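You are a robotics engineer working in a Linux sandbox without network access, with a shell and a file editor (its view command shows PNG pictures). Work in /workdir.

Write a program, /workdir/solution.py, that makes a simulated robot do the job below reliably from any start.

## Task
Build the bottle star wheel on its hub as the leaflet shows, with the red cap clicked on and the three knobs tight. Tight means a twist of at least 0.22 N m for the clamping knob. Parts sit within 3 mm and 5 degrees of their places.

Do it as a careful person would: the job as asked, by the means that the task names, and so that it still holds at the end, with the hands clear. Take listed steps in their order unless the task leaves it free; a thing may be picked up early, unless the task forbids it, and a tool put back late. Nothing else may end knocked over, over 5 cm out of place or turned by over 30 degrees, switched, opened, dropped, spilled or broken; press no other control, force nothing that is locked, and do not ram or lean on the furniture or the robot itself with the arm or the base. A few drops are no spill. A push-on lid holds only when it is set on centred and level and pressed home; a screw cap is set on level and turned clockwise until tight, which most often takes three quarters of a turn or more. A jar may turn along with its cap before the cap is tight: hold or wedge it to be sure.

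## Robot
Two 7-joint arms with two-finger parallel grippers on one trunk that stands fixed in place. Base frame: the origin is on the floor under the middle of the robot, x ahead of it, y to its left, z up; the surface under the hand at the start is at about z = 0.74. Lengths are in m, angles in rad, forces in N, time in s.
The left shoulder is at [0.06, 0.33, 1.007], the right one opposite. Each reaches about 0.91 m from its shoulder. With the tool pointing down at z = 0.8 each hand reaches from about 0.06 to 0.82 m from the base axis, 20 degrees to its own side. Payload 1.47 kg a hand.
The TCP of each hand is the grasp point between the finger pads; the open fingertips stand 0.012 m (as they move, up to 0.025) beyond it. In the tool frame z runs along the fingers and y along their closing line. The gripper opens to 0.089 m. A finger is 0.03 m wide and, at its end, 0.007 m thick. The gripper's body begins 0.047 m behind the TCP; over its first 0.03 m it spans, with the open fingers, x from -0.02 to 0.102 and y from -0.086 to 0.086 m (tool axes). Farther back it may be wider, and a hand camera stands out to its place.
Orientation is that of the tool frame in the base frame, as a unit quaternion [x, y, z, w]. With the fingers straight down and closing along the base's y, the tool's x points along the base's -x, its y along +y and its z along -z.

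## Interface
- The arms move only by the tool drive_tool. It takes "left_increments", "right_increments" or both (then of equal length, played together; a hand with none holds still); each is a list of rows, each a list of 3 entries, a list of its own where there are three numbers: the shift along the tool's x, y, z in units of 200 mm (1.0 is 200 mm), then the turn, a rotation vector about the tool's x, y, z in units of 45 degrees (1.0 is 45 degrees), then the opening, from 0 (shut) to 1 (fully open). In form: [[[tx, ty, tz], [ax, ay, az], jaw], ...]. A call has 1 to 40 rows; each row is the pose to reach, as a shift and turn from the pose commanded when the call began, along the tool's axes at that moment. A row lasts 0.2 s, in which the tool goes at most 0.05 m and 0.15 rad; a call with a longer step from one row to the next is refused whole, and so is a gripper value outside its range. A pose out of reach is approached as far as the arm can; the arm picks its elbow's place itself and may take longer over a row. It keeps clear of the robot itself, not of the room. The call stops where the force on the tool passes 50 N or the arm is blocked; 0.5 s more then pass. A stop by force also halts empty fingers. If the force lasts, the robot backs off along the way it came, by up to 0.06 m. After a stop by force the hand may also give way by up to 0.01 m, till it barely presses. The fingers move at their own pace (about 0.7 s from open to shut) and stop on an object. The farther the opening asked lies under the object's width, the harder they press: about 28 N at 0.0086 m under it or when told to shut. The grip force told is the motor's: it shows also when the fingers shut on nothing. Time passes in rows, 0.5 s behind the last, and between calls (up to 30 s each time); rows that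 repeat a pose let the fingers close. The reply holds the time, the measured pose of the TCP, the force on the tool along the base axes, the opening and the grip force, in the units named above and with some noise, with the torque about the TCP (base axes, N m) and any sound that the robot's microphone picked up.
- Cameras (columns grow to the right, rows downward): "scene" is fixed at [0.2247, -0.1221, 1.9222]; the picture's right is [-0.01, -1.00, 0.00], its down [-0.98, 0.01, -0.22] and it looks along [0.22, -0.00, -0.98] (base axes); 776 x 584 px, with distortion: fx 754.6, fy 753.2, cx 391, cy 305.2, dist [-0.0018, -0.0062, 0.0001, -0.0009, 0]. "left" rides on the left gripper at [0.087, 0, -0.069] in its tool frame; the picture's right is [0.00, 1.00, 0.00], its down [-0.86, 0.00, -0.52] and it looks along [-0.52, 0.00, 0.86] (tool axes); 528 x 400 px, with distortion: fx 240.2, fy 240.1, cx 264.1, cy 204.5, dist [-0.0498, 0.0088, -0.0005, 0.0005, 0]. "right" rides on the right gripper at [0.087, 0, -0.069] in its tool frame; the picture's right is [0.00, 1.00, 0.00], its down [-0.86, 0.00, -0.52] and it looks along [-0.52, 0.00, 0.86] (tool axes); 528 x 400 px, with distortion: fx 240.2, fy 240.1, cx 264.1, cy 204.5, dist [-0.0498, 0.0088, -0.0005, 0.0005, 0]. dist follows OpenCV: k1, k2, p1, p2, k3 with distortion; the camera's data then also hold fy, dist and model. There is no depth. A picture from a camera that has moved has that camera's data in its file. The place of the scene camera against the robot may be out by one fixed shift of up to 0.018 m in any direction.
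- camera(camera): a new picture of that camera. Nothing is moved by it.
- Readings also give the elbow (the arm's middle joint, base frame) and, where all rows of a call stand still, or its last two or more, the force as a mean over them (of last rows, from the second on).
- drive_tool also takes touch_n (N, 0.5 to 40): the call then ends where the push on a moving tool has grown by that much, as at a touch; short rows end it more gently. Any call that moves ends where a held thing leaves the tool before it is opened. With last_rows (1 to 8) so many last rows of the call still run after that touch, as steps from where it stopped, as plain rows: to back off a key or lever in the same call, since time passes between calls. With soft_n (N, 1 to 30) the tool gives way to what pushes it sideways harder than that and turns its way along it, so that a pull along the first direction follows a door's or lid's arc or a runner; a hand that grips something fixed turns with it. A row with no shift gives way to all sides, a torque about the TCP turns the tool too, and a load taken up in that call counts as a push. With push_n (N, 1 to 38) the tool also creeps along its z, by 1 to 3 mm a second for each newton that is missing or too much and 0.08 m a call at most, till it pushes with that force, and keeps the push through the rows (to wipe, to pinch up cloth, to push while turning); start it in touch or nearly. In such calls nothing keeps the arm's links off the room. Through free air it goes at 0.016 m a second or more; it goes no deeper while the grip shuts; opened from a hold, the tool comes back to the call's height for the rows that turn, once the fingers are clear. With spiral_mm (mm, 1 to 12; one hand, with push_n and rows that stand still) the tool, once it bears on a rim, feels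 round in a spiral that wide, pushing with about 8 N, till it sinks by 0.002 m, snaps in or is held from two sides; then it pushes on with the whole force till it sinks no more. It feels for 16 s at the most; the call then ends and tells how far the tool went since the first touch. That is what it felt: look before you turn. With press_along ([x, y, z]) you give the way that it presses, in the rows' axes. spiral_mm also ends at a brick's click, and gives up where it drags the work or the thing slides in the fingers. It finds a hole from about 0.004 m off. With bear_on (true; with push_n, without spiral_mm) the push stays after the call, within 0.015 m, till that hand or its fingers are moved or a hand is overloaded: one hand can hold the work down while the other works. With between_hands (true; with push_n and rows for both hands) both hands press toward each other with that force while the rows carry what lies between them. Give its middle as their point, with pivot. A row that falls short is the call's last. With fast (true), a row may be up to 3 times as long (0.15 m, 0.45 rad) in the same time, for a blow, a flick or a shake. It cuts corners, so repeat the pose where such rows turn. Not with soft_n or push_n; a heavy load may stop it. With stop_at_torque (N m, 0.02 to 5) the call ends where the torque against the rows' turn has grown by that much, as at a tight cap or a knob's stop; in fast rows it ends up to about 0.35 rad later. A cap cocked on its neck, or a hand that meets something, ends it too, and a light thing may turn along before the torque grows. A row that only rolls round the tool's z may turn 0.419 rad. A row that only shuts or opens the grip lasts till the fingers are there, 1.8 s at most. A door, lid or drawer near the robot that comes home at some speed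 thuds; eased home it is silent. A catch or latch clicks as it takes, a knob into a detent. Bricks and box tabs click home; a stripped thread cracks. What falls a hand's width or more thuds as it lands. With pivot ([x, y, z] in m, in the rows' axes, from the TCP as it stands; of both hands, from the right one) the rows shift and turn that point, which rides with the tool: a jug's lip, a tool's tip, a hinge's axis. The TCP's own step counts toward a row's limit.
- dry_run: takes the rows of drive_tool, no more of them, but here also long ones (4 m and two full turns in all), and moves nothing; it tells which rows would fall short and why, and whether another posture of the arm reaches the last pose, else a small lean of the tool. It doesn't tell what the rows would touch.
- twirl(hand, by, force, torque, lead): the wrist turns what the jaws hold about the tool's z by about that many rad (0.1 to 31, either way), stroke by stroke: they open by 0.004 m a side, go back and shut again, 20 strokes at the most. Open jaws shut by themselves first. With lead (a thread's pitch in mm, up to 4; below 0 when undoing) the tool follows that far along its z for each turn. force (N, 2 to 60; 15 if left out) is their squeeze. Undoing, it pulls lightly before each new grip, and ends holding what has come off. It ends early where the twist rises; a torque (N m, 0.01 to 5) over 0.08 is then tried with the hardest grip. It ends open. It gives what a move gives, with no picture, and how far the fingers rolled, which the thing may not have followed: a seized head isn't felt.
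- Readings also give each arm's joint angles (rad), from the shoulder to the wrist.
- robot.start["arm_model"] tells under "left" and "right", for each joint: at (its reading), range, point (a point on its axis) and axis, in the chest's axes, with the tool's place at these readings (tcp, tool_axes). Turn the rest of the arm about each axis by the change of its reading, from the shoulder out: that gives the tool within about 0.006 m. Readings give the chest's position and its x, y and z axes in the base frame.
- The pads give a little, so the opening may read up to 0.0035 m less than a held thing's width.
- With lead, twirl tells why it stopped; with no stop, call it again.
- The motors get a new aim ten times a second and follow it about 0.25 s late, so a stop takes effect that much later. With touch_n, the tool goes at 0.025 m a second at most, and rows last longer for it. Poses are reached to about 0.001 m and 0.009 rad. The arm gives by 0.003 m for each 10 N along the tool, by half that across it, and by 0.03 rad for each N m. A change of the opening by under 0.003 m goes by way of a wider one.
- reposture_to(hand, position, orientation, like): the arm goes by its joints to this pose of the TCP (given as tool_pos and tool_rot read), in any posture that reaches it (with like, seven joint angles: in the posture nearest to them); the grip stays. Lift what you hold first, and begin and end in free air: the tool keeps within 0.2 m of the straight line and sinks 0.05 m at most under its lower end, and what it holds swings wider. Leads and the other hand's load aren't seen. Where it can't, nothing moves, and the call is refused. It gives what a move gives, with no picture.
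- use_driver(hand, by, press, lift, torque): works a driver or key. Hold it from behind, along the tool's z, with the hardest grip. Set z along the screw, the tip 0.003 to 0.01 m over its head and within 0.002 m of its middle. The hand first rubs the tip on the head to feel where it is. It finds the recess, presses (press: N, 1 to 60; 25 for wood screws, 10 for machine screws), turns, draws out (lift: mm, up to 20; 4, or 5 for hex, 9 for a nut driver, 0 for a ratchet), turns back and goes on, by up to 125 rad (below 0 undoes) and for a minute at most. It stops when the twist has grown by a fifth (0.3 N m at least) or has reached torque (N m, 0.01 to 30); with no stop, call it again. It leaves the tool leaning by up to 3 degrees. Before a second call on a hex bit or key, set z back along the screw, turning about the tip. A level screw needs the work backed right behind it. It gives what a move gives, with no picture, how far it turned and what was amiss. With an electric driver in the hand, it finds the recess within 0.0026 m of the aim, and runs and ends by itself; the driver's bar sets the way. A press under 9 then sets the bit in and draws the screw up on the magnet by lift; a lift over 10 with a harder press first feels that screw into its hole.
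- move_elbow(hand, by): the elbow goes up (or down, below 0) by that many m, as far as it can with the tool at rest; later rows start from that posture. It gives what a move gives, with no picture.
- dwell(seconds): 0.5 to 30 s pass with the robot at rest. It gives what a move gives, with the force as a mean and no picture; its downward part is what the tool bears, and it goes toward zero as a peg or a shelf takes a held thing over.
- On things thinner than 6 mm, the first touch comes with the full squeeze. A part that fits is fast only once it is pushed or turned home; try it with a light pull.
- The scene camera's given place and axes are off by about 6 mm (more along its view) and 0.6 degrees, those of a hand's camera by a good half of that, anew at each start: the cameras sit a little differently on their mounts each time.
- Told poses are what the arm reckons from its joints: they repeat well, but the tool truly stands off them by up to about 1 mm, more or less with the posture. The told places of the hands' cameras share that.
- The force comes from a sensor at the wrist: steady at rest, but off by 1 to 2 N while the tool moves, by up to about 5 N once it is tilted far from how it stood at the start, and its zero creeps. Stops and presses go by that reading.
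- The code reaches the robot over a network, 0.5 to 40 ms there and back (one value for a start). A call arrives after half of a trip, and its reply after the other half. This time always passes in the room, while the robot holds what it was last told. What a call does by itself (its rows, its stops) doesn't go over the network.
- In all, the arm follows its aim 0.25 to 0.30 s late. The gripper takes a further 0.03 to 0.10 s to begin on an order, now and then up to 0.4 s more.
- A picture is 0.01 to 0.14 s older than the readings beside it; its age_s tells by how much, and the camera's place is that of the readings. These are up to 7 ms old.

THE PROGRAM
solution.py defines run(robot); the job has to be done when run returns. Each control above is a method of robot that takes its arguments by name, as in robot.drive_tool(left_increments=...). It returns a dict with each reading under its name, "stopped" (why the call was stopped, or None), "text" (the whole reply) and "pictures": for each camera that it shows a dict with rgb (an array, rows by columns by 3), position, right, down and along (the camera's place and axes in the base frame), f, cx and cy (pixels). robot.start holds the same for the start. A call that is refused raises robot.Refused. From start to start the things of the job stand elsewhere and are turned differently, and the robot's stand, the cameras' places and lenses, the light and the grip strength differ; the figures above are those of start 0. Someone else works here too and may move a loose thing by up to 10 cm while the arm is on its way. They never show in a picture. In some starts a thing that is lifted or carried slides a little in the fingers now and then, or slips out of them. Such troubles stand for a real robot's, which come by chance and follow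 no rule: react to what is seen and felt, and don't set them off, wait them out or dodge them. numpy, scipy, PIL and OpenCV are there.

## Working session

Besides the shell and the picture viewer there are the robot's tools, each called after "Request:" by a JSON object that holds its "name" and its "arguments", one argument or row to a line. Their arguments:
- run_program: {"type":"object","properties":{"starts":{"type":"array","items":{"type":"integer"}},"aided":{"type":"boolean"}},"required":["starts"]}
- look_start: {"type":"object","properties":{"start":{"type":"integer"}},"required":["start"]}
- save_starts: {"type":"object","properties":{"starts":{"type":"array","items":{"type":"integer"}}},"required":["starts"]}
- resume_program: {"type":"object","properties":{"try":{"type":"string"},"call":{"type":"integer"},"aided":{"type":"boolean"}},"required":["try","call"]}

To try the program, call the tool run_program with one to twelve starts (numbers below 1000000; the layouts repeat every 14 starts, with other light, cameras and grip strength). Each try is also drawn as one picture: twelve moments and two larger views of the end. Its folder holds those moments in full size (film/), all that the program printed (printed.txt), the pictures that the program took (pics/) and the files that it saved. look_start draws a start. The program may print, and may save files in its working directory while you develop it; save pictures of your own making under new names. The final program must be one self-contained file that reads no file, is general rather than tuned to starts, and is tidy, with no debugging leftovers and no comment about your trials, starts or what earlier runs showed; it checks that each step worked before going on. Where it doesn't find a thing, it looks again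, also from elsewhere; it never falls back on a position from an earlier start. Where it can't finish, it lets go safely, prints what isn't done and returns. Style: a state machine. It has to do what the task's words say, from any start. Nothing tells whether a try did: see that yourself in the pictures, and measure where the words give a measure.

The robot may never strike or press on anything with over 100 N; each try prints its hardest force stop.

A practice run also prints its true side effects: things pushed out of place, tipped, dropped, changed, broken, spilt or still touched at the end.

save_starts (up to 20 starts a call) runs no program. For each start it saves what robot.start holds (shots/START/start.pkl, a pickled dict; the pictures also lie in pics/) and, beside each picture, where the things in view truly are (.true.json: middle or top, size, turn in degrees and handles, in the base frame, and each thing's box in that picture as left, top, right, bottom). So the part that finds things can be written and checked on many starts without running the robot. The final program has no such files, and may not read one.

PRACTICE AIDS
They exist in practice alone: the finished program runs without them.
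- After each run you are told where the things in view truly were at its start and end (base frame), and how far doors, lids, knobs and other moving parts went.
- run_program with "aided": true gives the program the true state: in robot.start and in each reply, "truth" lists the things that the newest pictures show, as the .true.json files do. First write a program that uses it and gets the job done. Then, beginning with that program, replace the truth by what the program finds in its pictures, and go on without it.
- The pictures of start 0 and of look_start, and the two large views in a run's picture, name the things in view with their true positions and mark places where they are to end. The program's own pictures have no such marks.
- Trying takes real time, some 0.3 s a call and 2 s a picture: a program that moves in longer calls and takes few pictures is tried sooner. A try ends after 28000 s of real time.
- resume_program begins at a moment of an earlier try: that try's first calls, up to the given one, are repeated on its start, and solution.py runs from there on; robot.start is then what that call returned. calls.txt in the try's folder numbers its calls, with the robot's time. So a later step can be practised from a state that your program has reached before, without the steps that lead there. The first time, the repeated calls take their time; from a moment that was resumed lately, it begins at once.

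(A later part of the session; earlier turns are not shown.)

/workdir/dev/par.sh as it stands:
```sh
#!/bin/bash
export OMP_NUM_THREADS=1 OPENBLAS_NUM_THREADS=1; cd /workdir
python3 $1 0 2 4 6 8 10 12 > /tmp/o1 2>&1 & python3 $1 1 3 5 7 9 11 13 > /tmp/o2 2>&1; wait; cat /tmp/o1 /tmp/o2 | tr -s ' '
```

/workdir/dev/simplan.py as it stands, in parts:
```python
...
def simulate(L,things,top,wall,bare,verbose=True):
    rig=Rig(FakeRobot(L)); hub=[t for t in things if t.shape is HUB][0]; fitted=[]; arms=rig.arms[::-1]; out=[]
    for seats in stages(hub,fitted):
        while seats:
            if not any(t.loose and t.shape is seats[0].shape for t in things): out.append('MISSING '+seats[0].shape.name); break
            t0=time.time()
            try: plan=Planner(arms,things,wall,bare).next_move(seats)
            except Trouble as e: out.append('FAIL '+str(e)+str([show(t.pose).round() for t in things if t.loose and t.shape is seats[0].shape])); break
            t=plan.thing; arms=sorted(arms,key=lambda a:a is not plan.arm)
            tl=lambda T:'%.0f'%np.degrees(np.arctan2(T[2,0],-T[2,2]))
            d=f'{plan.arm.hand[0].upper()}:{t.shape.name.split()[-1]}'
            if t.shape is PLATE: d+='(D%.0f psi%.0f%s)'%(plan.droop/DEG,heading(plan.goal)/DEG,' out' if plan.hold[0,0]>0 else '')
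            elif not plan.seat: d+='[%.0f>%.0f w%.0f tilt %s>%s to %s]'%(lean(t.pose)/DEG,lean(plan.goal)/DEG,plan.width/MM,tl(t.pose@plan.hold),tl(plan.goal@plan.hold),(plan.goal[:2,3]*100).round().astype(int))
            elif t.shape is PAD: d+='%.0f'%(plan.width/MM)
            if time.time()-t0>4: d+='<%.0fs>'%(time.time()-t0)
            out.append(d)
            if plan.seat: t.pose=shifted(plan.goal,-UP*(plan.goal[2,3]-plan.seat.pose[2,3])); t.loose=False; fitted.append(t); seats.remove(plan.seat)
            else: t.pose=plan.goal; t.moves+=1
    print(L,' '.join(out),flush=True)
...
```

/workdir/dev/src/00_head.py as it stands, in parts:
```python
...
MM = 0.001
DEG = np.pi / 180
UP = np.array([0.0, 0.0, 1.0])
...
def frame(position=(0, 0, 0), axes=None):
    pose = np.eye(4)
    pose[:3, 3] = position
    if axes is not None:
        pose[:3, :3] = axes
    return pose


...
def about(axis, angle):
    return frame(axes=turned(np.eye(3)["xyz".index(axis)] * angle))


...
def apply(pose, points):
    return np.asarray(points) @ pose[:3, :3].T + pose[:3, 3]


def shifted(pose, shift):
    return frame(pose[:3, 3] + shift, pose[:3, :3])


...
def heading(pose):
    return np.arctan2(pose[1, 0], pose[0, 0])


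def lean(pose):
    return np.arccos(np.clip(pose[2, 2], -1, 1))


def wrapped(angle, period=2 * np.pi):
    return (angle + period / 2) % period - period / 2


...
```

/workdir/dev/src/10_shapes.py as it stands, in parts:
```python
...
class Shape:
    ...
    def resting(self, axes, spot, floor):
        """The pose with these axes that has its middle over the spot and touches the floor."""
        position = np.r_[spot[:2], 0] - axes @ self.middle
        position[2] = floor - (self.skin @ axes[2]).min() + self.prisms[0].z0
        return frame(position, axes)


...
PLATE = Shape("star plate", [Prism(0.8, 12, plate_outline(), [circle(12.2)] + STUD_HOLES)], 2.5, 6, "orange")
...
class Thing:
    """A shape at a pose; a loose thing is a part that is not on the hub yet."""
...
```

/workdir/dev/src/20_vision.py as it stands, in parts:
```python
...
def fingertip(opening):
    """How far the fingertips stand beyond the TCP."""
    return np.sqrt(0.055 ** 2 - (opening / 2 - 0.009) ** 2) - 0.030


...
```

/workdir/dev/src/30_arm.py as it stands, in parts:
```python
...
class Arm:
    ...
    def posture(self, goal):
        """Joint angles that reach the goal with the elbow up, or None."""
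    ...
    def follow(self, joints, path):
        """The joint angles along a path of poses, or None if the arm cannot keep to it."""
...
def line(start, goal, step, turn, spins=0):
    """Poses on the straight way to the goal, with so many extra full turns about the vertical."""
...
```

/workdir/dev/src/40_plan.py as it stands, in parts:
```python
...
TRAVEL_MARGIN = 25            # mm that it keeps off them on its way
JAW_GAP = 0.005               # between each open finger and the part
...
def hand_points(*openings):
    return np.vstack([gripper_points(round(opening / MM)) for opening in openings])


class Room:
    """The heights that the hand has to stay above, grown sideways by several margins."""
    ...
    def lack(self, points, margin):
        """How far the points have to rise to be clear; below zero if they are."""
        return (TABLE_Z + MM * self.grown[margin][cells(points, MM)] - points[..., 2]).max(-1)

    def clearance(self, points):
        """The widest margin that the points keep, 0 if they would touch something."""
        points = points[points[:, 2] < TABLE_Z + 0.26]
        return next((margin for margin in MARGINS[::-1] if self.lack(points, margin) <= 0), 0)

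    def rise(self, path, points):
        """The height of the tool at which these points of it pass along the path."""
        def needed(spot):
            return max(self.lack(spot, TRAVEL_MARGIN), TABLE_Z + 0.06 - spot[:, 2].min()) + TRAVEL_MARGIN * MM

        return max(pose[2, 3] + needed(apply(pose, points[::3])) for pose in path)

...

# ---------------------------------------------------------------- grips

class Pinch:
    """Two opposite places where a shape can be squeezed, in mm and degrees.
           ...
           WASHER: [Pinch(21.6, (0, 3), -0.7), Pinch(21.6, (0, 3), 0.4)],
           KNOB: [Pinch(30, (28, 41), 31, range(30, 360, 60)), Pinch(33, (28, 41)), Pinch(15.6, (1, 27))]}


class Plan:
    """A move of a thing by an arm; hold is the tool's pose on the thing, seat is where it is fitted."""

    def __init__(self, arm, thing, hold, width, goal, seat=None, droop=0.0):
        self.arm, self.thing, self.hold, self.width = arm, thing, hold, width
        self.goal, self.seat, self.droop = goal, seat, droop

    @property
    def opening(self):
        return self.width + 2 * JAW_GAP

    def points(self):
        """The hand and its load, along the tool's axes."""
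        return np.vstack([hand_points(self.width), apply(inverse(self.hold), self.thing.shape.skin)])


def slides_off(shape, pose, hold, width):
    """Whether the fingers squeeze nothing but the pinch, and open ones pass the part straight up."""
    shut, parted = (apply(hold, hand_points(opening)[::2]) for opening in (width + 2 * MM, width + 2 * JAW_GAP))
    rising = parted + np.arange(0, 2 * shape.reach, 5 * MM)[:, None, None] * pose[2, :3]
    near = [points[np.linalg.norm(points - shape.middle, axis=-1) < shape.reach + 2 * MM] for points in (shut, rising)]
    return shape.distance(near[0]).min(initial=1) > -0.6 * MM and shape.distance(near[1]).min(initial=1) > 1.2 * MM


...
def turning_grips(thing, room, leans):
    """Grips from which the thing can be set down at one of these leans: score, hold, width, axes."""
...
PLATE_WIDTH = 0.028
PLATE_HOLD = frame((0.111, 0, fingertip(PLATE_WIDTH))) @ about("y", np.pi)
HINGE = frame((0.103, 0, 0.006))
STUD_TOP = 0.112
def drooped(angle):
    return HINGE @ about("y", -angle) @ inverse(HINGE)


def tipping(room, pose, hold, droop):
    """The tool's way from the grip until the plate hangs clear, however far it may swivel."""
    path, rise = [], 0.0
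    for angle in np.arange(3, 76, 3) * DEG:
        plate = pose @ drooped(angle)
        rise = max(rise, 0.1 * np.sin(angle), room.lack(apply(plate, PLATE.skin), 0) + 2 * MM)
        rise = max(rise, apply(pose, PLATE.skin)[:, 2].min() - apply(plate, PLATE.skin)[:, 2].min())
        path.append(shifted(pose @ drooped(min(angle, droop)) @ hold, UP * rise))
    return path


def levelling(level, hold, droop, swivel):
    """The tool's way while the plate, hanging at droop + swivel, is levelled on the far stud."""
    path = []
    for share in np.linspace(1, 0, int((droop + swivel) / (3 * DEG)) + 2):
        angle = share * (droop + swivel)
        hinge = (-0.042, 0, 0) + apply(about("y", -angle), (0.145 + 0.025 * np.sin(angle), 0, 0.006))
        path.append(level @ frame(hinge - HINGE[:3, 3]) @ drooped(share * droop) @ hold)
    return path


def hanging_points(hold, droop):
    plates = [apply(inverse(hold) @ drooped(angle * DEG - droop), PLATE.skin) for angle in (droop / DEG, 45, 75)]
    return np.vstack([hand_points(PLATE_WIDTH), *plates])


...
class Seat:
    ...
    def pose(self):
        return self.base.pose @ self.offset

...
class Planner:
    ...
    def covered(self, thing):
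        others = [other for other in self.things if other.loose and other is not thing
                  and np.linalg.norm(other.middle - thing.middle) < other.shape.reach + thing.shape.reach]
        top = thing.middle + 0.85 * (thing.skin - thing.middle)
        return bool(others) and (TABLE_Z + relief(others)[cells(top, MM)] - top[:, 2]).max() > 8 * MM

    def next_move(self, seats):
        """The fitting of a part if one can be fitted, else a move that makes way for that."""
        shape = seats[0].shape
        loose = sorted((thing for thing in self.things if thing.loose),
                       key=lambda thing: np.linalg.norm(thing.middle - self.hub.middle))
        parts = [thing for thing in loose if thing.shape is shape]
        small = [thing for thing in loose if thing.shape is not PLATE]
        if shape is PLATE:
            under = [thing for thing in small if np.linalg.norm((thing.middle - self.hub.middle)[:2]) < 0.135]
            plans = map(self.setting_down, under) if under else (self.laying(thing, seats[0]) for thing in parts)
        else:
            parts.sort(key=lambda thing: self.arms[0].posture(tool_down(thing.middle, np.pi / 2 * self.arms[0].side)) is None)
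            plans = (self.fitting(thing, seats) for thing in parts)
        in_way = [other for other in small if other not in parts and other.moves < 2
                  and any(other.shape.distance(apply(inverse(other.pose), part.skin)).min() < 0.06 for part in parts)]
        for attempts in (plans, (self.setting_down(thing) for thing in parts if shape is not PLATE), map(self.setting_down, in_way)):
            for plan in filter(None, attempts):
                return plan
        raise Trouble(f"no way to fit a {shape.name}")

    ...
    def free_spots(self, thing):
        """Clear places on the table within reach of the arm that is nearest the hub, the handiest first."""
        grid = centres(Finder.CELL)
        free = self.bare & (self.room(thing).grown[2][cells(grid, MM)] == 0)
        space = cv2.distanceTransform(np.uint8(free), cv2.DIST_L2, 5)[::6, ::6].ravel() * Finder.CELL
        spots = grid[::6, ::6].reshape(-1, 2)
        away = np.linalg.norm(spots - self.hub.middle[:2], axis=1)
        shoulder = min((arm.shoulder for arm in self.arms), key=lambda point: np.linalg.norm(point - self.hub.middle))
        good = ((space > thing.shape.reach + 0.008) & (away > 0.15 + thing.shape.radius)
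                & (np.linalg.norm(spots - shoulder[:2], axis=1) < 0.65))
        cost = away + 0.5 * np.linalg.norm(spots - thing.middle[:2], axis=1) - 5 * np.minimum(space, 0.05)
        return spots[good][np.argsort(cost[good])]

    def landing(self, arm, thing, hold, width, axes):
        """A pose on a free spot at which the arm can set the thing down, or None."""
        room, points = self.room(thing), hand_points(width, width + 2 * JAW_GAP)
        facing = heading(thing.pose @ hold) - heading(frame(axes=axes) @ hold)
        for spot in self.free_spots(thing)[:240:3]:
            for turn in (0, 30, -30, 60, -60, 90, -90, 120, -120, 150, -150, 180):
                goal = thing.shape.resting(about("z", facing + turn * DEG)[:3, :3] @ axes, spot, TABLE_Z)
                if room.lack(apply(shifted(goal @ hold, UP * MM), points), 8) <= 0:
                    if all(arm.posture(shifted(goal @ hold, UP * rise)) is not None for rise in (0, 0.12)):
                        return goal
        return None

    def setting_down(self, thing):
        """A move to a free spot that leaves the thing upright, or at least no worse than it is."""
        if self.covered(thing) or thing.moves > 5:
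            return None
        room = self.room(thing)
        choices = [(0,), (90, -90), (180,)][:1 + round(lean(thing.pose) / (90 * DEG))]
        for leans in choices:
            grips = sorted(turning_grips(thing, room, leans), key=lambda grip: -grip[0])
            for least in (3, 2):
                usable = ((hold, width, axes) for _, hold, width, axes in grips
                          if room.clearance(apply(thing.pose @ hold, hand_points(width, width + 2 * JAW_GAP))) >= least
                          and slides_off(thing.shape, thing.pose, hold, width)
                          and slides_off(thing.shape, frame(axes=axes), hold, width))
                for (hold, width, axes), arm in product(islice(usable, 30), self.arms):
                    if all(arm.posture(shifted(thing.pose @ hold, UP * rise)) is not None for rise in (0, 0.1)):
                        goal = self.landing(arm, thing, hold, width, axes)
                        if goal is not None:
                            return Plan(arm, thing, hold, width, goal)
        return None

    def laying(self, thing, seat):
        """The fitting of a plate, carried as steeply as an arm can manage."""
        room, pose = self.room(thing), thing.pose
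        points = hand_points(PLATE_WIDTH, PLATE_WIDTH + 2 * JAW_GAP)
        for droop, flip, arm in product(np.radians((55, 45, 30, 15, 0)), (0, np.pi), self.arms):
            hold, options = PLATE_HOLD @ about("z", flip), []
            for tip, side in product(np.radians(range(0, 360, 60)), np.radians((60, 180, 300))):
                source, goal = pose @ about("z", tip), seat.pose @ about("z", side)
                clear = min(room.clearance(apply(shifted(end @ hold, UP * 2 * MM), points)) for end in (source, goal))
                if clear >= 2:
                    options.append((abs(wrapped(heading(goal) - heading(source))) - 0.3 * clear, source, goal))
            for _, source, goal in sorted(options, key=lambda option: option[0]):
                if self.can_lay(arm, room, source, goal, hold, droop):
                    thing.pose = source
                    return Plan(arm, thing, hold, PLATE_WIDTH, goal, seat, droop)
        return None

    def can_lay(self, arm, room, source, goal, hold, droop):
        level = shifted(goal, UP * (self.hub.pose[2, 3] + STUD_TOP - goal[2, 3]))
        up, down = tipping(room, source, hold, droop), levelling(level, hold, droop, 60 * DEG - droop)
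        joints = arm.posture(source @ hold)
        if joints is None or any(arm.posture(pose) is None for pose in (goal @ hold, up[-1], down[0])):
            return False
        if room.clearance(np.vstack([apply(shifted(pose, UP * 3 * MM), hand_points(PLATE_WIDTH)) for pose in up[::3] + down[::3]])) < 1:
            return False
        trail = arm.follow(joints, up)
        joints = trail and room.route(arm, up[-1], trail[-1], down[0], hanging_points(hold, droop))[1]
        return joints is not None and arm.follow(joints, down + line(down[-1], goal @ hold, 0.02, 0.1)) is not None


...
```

```bash
cd /workdir; python3 - <<'E'
p='dev/src/40_plan.py'; s=open(p).read()
a=s.index('    def landing('); b=s.index('    def laying(')
s=s[:a]+'''    def landing(self, arm, thing, hold, width, axes):
        """A pose on a free spot at which the arm can set the thing down and grip it anew, or None."""
        room, holds = self.room(thing), [(hold, width)]
        landed = Thing(thing.shape, thing.shape.resting(axes, AREA.mean(0), TABLE_Z))
        if axes[2, 2] < 0.9:
            grips = sorted(turning_grips(landed, Room([], self.wall & False), RIGHTINGS[axes[2, 2] < -0.9]),
                           key=lambda grip: -grip[0])
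            holds += islice(((grip[1], grip[2]) for grip in grips if slides_off(thing.shape, landed.pose, *grip[1:3])), 1)
        points = np.vstack([apply(grip, hand_points(size, size + 2 * JAW_GAP)) for grip, size in holds])
        facing = heading(thing.pose @ hold) - heading(landed.pose @ hold)
        for spot in self.free_spots(thing)[:360:3]:
            for turn in (0, 30, -30, 60, -60, 90, -90, 120, -120, 150, -150, 180):
                goal = thing.shape.resting(about("z", facing + turn * DEG)[:3, :3] @ axes, spot, TABLE_Z)
                if room.lack(apply(shifted(goal, UP * MM), points), 8) <= 0 and all(
                        arm.posture(shifted(goal @ grip, UP * rise)) is not None for grip, _ in holds for rise in (0, 0.12)):
                    return goal
        return None

    def setting_down(self, thing):
        """A move to a free spot that leaves the thing upright, or at least no worse than it is."""
        if self.covered(thing) or thing.moves > 5:
            return None
        room = self.room(thing)
        for leans in RIGHTINGS[:1 + round(lean(thing.pose) / (90 * DEG))]:
            grips = sorted(turning_grips(thing, room, leans), key=lambda grip: -grip[0])
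            for least in (3, 2):
                usable = ((hold, width, axes) for _, hold, width, axes in grips
                          if room.clearance(apply(thing.pose @ hold, hand_points(width, width + 2 * JAW_GAP))) >= least
                          and slides_off(thing.shape, thing.pose, hold, width)
                          and slides_off(thing.shape, frame(axes=axes), hold, width))
                for (hold, width, axes), arm in product(islice(usable, 30), self.arms):
                    if all(arm.posture(shifted(thing.pose @ hold, UP * rise)) is not None for rise in (0, 0.1)):
                        goal = self.landing(arm, thing, hold, width, axes)
                        if goal is not None:
                            return Plan(arm, thing, hold, width, goal)
        return None

'''+s[b:]
s=s.replace("RIGHTINGS[axes[2, 2] < -0.9]","RIGHTINGS[int(axes[2, 2] < -0.9)]")
s=s.replace('''class Plan:''','''RIGHTINGS = [(0,), (90, -90), (180,)]     # leans at which a part may be set down, the best first


class Plan:''').replace('''Pinch(15.6, (1, 27))]}


RIGHT''','''Pinch(15.6, (1, 27))]}
RIGHT''')
open(p,'w').write(s)
E
dev/par.sh dev/simplan.py | sed 's/R:washer R:washer R:washer/RRRw/; s/L:washer L:washer L:washer/LLLw/'
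```

```text
0 R:spacer[0>0 w20 tilt 0>-0 to [46 0]] R:plate(D0 psi180)<4s> R:spacer R:spacer R:spacer R:plate(D55 psi60) R:pad8 R:pad8 R:pad8 L:pad[0>0 w25 tilt 0>-0 to [53 2]] R:pad8 L:pad[0>0 w20 tilt 0>-0 to [46 0]] R:pad8 FAIL no way to fit a pad[array([339., 105., 748., -10., 61.])] R:disc L:cap LLLw L:knob R:knob[76>0 w33 tilt -16>60 to [ 46 -30]] R:knob R:knob[139>90 w16 tilt -4>45 to [ 46 -31]] R:knob[90>0 w33 tilt -30>60 to [ 48 -32]] R:knob
2 R:pad[0>0 w25 tilt 0>-0 to [46 13]] R:knob[0>0 w33 tilt 0>-0 to [ 41 -18]] R:plate(D55 psi-60) R:spacer R:spacer R:spacer L:plate(D55 psi60) L:pad8 L:pad8 L:pad8 L:pad8 L:pad8 L:pad[91>0 w20 tilt -31>60 to [48 11]] L:pad8 R:disc R:cap R:washer R:washer MISSING washer R:knob R:knob MISSING knob
4 R:knob[0>0 w33 tilt 0>-0 to [46 2]] R:spacer[0>0 w20 tilt 0>-0 to [ 43 -28]] R:plate(D55 psi-60) R:spacer R:spacer R:spacer R:plate(D0 psi180) R:pad8 R:pad8 R:pad8 R:pad8 L:pad8 L:pad8 R:disc R:cap RRRw R:knob R:knob R:knob
6 R:knob[0>0 w33 tilt 0>-0 to [ 50 -36]] R:knob[0>0 w33 tilt 0>-0 to [ 57 -37]] R:plate(D55 psi60) R:spacer R:spacer L:spacer[90>0 w20 tilt -30>60 to [ 44 -28]] R:spacer R:plate(D55 psi60) R:pad8 R:pad8 R:pad8 L:pad[0>0 w25 tilt 0>-0 to [57 -3]] R:pad8 L:pad[0>0 w20 tilt 0>-0 to [57 -3]] R:pad8 L:pad[0>0 w25 tilt 0>-0 to [55 -3]] R:pad8 R:disc R:cap RRRw R:knob R:knob R:knob
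8 R:knob[0>0 w33 tilt 0>-0 to [52 11]] R:spacer[0>0 w20 tilt 0>-0 to [46 9]] R:knob[0>0 w33 tilt 0>-0 to [ 46 -18]] L:plate(D0 psi180)<5s> L:spacer L:spacer L:spacer R:plate(D55 psi60) R:pad8 R:pad8 L:pad8 L:pad8 L:pad8 L:pad[0>0 w25 tilt 0>-0 to [46 8]] R:pad8 R:disc R:cap RRRw R:knob R:knob R:knob
10 R:spacer[0>0 w20 tilt 0>-0 to [41 6]] R:knob[180>90 w16 tilt -45>45 to [ 49 -21]] R:cap[0>0 w30 tilt 0>-0 to [ 41 -18]] R:spacer[0>0 w20 tilt 0>-0 to [ 55 -21]] R:plate(D55 psi60) R:spacer R:spacer R:spacer L:plate(D55 psi60) L:pad8 L:pad8 L:pad8 L:pad8 L:pad8 L:pad8 R:disc R:cap RRRw R:knob[90>0 w33 tilt 45>-45 to [ 52 -23]] R:knob R:knob[88>90 w33 tilt 2>-0 to [46 9]] R:knob[90>0 w33 tilt -30>60 to [44 9]] R:knob R:knob[180>90 w16 tilt -45>45 to [ 46 -20]] R:knob[90>0 w33 tilt -30>60 to [ 44 -19]] R:knob
12 R:pad[0>0 w25 tilt 0>-0 to [57 2]] R:plate(D55 psi60) R:spacer[84>90 w20 tilt 51>45 to [ 53 -31]] R:spacer[90>0 w20 tilt 60>-30 to [ 57 -30]] R:spacer L:spacer[0>0 w20 tilt 0>-0 to [50 4]] R:spacer FAIL no way to fit a spacer[array([656., 329., 741., 179., 0.])] R:pad[0>0 w25 tilt -0>-0 to [57 2]] R:knob[0>0 w33 tilt 0>-0 to [52 8]] R:knob[0>0 w30 tilt -0>-0 to [52 8]] L:pad[0>0 w20 tilt 30>30 to [ 59 -32]] FAIL no way to fit a star plate[array([675., 120., 759., 8., 0.])] L:pad8 L:pad8 R:pad8 R:pad8 R:pad[0>0 w20 tilt -15>-15 to [53 -1]] R:pad8 L:pad[0>0 w20 tilt 0>-0 to [53 -1]] R:pad25 R:disc R:cap RRRw R:knob R:knob MISSING knob
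1 R:spacer[0>0 w20 tilt 0>-0 to [48 -9]] R:knob[0>0 w30 tilt 0>-0 to [ 43 -39]] R:plate(D55 psi-60) R:spacer R:spacer R:spacer R:plate(D55 psi-60) R:pad8 R:pad8 R:pad8 L:pad8 R:pad[90>0 w25 tilt -30>60 to [ 44 -10]] R:pad8 L:pad[0>0 w20 tilt 0>-0 to [50 -9]] R:pad8 R:disc R:cap RRRw R:knob R:knob R:knob
3 R:knob[0>0 w33 tilt 0>-0 to [ 53 -32]] R:spacer[0>0 w20 tilt 0>-0 to [48 0]] R:pad[0>0 w25 tilt 0>-0 to [43 4]] R:plate(D0 psi-180) R:spacer L:spacer MISSING spacer R:plate(D55 psi60) R:pad8 R:pad8 R:pad8 L:pad[0>0 w20 tilt 0>-0 to [55 2]] R:pad8 L:pad[0>0 w25 tilt 0>-0 to [53 2]] R:pad8 L:pad[0>0 w25 tilt 0>-0 to [46 0]] R:pad8 R:disc R:cap RRRw R:knob R:knob R:knob
5 R:pad[0>0 w25 tilt 0>-0 to [ 64 -16]] L:plate(D55 psi60) L:spacer L:spacer L:spacer R:plate(D55 psi-60) R:pad8 R:pad8 R:pad8 L:pad25 L:pad8 L:pad8 R:disc R:cap RRRw R:knob R:knob L:knob[180>90 w16 tilt 45>-45 to [48 14]] L:knob[90>0 w33 tilt 45>-45 to [46 13]] L:knob
7 R:spacer[0>0 w20 tilt 15>15 to [41 6]] R:spacer[0>0 w20 tilt 0>-0 to [46 11]] L:plate(D55 psi60) L:spacer L:spacer R:spacer R:plate(D55 psi60) R:pad8 R:pad8 R:pad8 L:pad8 L:pad8 L:pad[83>90 w25 tilt 8>-0 to [46 6]] L:pad[90>0 w25 tilt -30>60 to [44 9]] L:pad8 R:disc R:cap RRRw R:knob R:knob FAIL no way to fit a knob[array([648., -85., 754., 69., 89.])]
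Traceback (most recent call last):
 File "/workdir/dev/simplan.py", line 32, in <module>
 simulate(L,things,top,wall,bare_of(F,top))
 ~~~~~~~~^^^^^^^^^^^^^^^^^^^^^^^^^^^^^^^^^^
 File "/workdir/dev/simplan.py", line 10, in simulate
 for seats in stages(hub,fitted):
 ~~~~~~^^^^^^^^^^^^
 File "/workdir/dev/src/40_plan.py", line 369, in stages
 plate = [thing for thing in fitted if thing.shape is PLATE][-1]
 ~~~~~~~~~~~~~~~~~~~~~~~~~~~~~~~~~~~~~~~~~~~~~~~~~~~^^^^
IndexError: list index out of range
```

```bash
cd /workdir; python3 - <<'E'
p='dev/src/40_plan.py'; s=open(p).read()
a=s.index('    def rise('); b=s.index('# ---------------------------------------------------------------- grips')
s=s[:a]+'''    def height(self, pose, points, floor=0.06):
        """The height of the tool at which these points of it travel safely."""
        points = apply(pose, points[::3])
        return pose[2, 3] + max(self.lack(points, TRAVEL_MARGIN), TABLE_Z + floor - points[:, 2].min()) + 0.02

    def route(self, arm, start, joints, goal, points, floor=0.06, step=0.04, turn=0.13):
        """A way up, across and down to the goal that the arm can follow, and its joints there."""
        for spins in (0, 1, -1):
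            across = [start] + line(start, goal, step, turn, spins)
            heights = np.array([max(pose[2, 3], self.height(pose, points, floor)) for pose in across])
            apart = np.abs(np.arange(len(across)) - np.arange(len(across))[:, None])
            heights = (heights - 0.018 * np.maximum(apart - 1, 0)).max(1)
            across = [shifted(pose, UP * (height - pose[2, 3])) for pose, height in zip(across, heights)]
            path = (line(start, across[0], 0.025, turn) + across[:1]) * bool(heights[0] > start[2, 3] + 0.005)
            path += across[1:] + line(across[-1], goal, 0.025, turn) * bool(heights[-1] > goal[2, 3])
            trail = arm.follow(joints, path)
            if trail:
                return path, trail[-1]
        return None, None


'''+s[b:]
s=s.replace('''PLATE_HOLD = frame((0.111, 0, fingertip(PLATE_WIDTH))) @ about("y", np.pi)
''','')
a=s.index('def tipping('); b=s.index('def levelling(')
s=s[:a]+'''def tipping(room, pose, hold, droop):
    """The tool's way from the grip until the plate hangs clear, even if it swivels."""
    path, rise = [], 0.0
    for angle in np.arange(3, 67, 3) * DEG:
        skin = apply(pose @ drooped(angle), PLATE.skin)
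        rise = max(rise, room.lack(skin, 0) + 2 * MM, apply(pose, PLATE.skin)[:, 2].min() - skin[:, 2].min())
        path.append(shifted(pose @ drooped(min(angle, droop)) @ hold, UP * rise))
    return path


'''+s[b:]
s=s.replace("for angle in (droop / DEG, 45, 75)]","for angle in (droop / DEG, 45, 66)]")
a=s.index('    def laying('); b=s.index('    def can_lay(')
s=s[:a]+'''    def laying(self, thing, seat):
        """The fitting of a plate, tipped as far as an arm can manage."""
        room, points = self.room(thing), hand_points(PLATE_WIDTH, PLATE_WIDTH + 2 * JAW_GAP)
        for droop, flip, arm in product(np.radians((55, 45, 30, 15, 0)), (0, np.pi), self.arms):
            options = []
            for tip, side, deep in product(np.radians(range(0, 360, 60)), np.radians((60, 180, 300)), (-0.001, 0.002, 0.007)):
                hold = frame((0.111, 0, fingertip(PLATE_WIDTH) - deep)) @ about("y", np.pi) @ about("z", flip)
                source, goal = thing.pose @ about("z", tip), seat.pose @ about("z", side)
                drop = max(seat.drop, room.lack(apply(goal @ hold, points), 2))
                clear = room.clearance(apply(source @ hold, points))
                if (clear >= 2 or deep < 0 and room.lack(apply(source @ hold, points), 2) < 2 * MM) and drop < 0.01:
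                    cost = abs(wrapped(heading(goal) - heading(source))) - 0.3 * clear
                    cost += 300 * abs(deep - (0.002 if droop > 40 * DEG else 0.007))
                    options.append((cost, source, shifted(goal, UP * drop), hold))
            for _, source, goal, hold in sorted(options, key=lambda option: option[0]):
                if self.can_lay(arm, room, source, goal, hold, droop):
                    thing.pose = source
                    return Plan(arm, thing, hold, PLATE_WIDTH, goal, seat, droop)
        return None

'''+s[b:]
s=s.replace("hanging_points(hold, droop))[1]","hanging_points(hold, droop), 0)[1]")
s=s.replace('''            under = [thing for thing in small if np.linalg.norm((thing.middle - self.hub.middle)[:2]) < 0.135]
''','''            under = [thing for thing in small if np.linalg.norm((thing.middle - self.hub.middle)[:2])
                     < (0.135 if lean(thing.pose) < 30 * DEG else 0.16)]
''')
s=s.replace("(away > 0.15 + thing.shape.radius)","(away > 0.15 + thing.shape.reach)")
open(p,'w').write(s)
E
sed -i 's/^    print(L,. ..join(out),flush=True)/    print(L," ".join(o for o in out if "(" in o or "FAIL" in o or "MISS" in o or "<" in o),len(out),flush=True)/; s/^            try: plan=/            if seats[0].shape is PLATE and sum(t.shape is PLATE for t in things)==1: return\n            try: plan=/' dev/simplan.py
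sed -i 's/for t in things if t.loose and t.shape is seats\[0\].shape\])); break/for t in things if t.loose and t.shape is seats[0].shape])); pickle.dump(([(t.shape.name,t.pose,t.loose) for t in things],wall,bare),open(f"\/tmp\/fail{L}.pkl","wb")); print(L,out[-3:]); return/' dev/simplan.py
dev/par.sh dev/simplan.py
```

```text
0 ['L:pad[0>0 w20 tilt 0>-0 to [50 4]]', 'R:pad8', 'FAIL no way to fit a pad[array([339., 105., 748., -10., 61.])]']
2 R:plate(D55 psi-60) L:plate(D55 psi60) MISSING washer MISSING knob 22
4 R:plate(D55 psi-60) R:plate(D55 psi-60) 22
6 R:plate(D55 psi60) R:plate(D55 psi60) 25
8 L:plate(D0 psi180)<14s> R:plate(D55 psi-60) 22
10 R:plate(D55 psi60) L:plate(D55 psi-60) 28
12 R:plate(D0 psi-60) R:plate(D55 psi60) MISSING knob 27
1 R:plate(D55 psi-60) R:plate(D55 psi-60) 23
3 R:plate(D55 psi-60) MISSING spacer R:plate(D55 psi60) 25
5 L:plate(D55 psi60) R:plate(D55 psi-60) 22
7 L:plate(D55 psi60) R:plate(D55 psi60) 25
9 ['R:knob[0>0 w30 tilt -0>-0 to [ 46 -18]]', 'R:knob[0>0 w30 tilt -0>-0 to [ 39 -16]]', 'FAIL no way to fit a star plate[array([ 531., -268., 758., 34., 0.]), array([551., 385., 752., 32., 6.])]']
11 R:plate(D55 psi-60) L:plate(D55 psi-60) 25
13 R:plate(D55 psi-60) R:plate(D55 psi-60) 24
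```

```bash
cd /workdir; ls dev dev/src; wc -l dev/src/*
```

```text
dev:
base0.py
base1.py
cache
det.py
e1.py
e2.py
e3.py
e4.py
kin0.py
ld.py
m1.py
measure_models.py
mk.sh
mont.py
mounts0.pkl
par.sh
rect.py
shapefit.py
simplan.py
src
src_old
sv.py
t1.py
t2.py
t3.py
t4.py
tb.py

dev/src:
00_head.py
10_shapes.py
20_vision.py
25_finder.py
30_arm.py
40_plan.py
   91 dev/src/00_head.py
  206 dev/src/10_shapes.py
  285 dev/src/20_vision.py
  313 dev/src/25_finder.py
  159 dev/src/30_arm.py
  377 dev/src/40_plan.py
 1431 total
```

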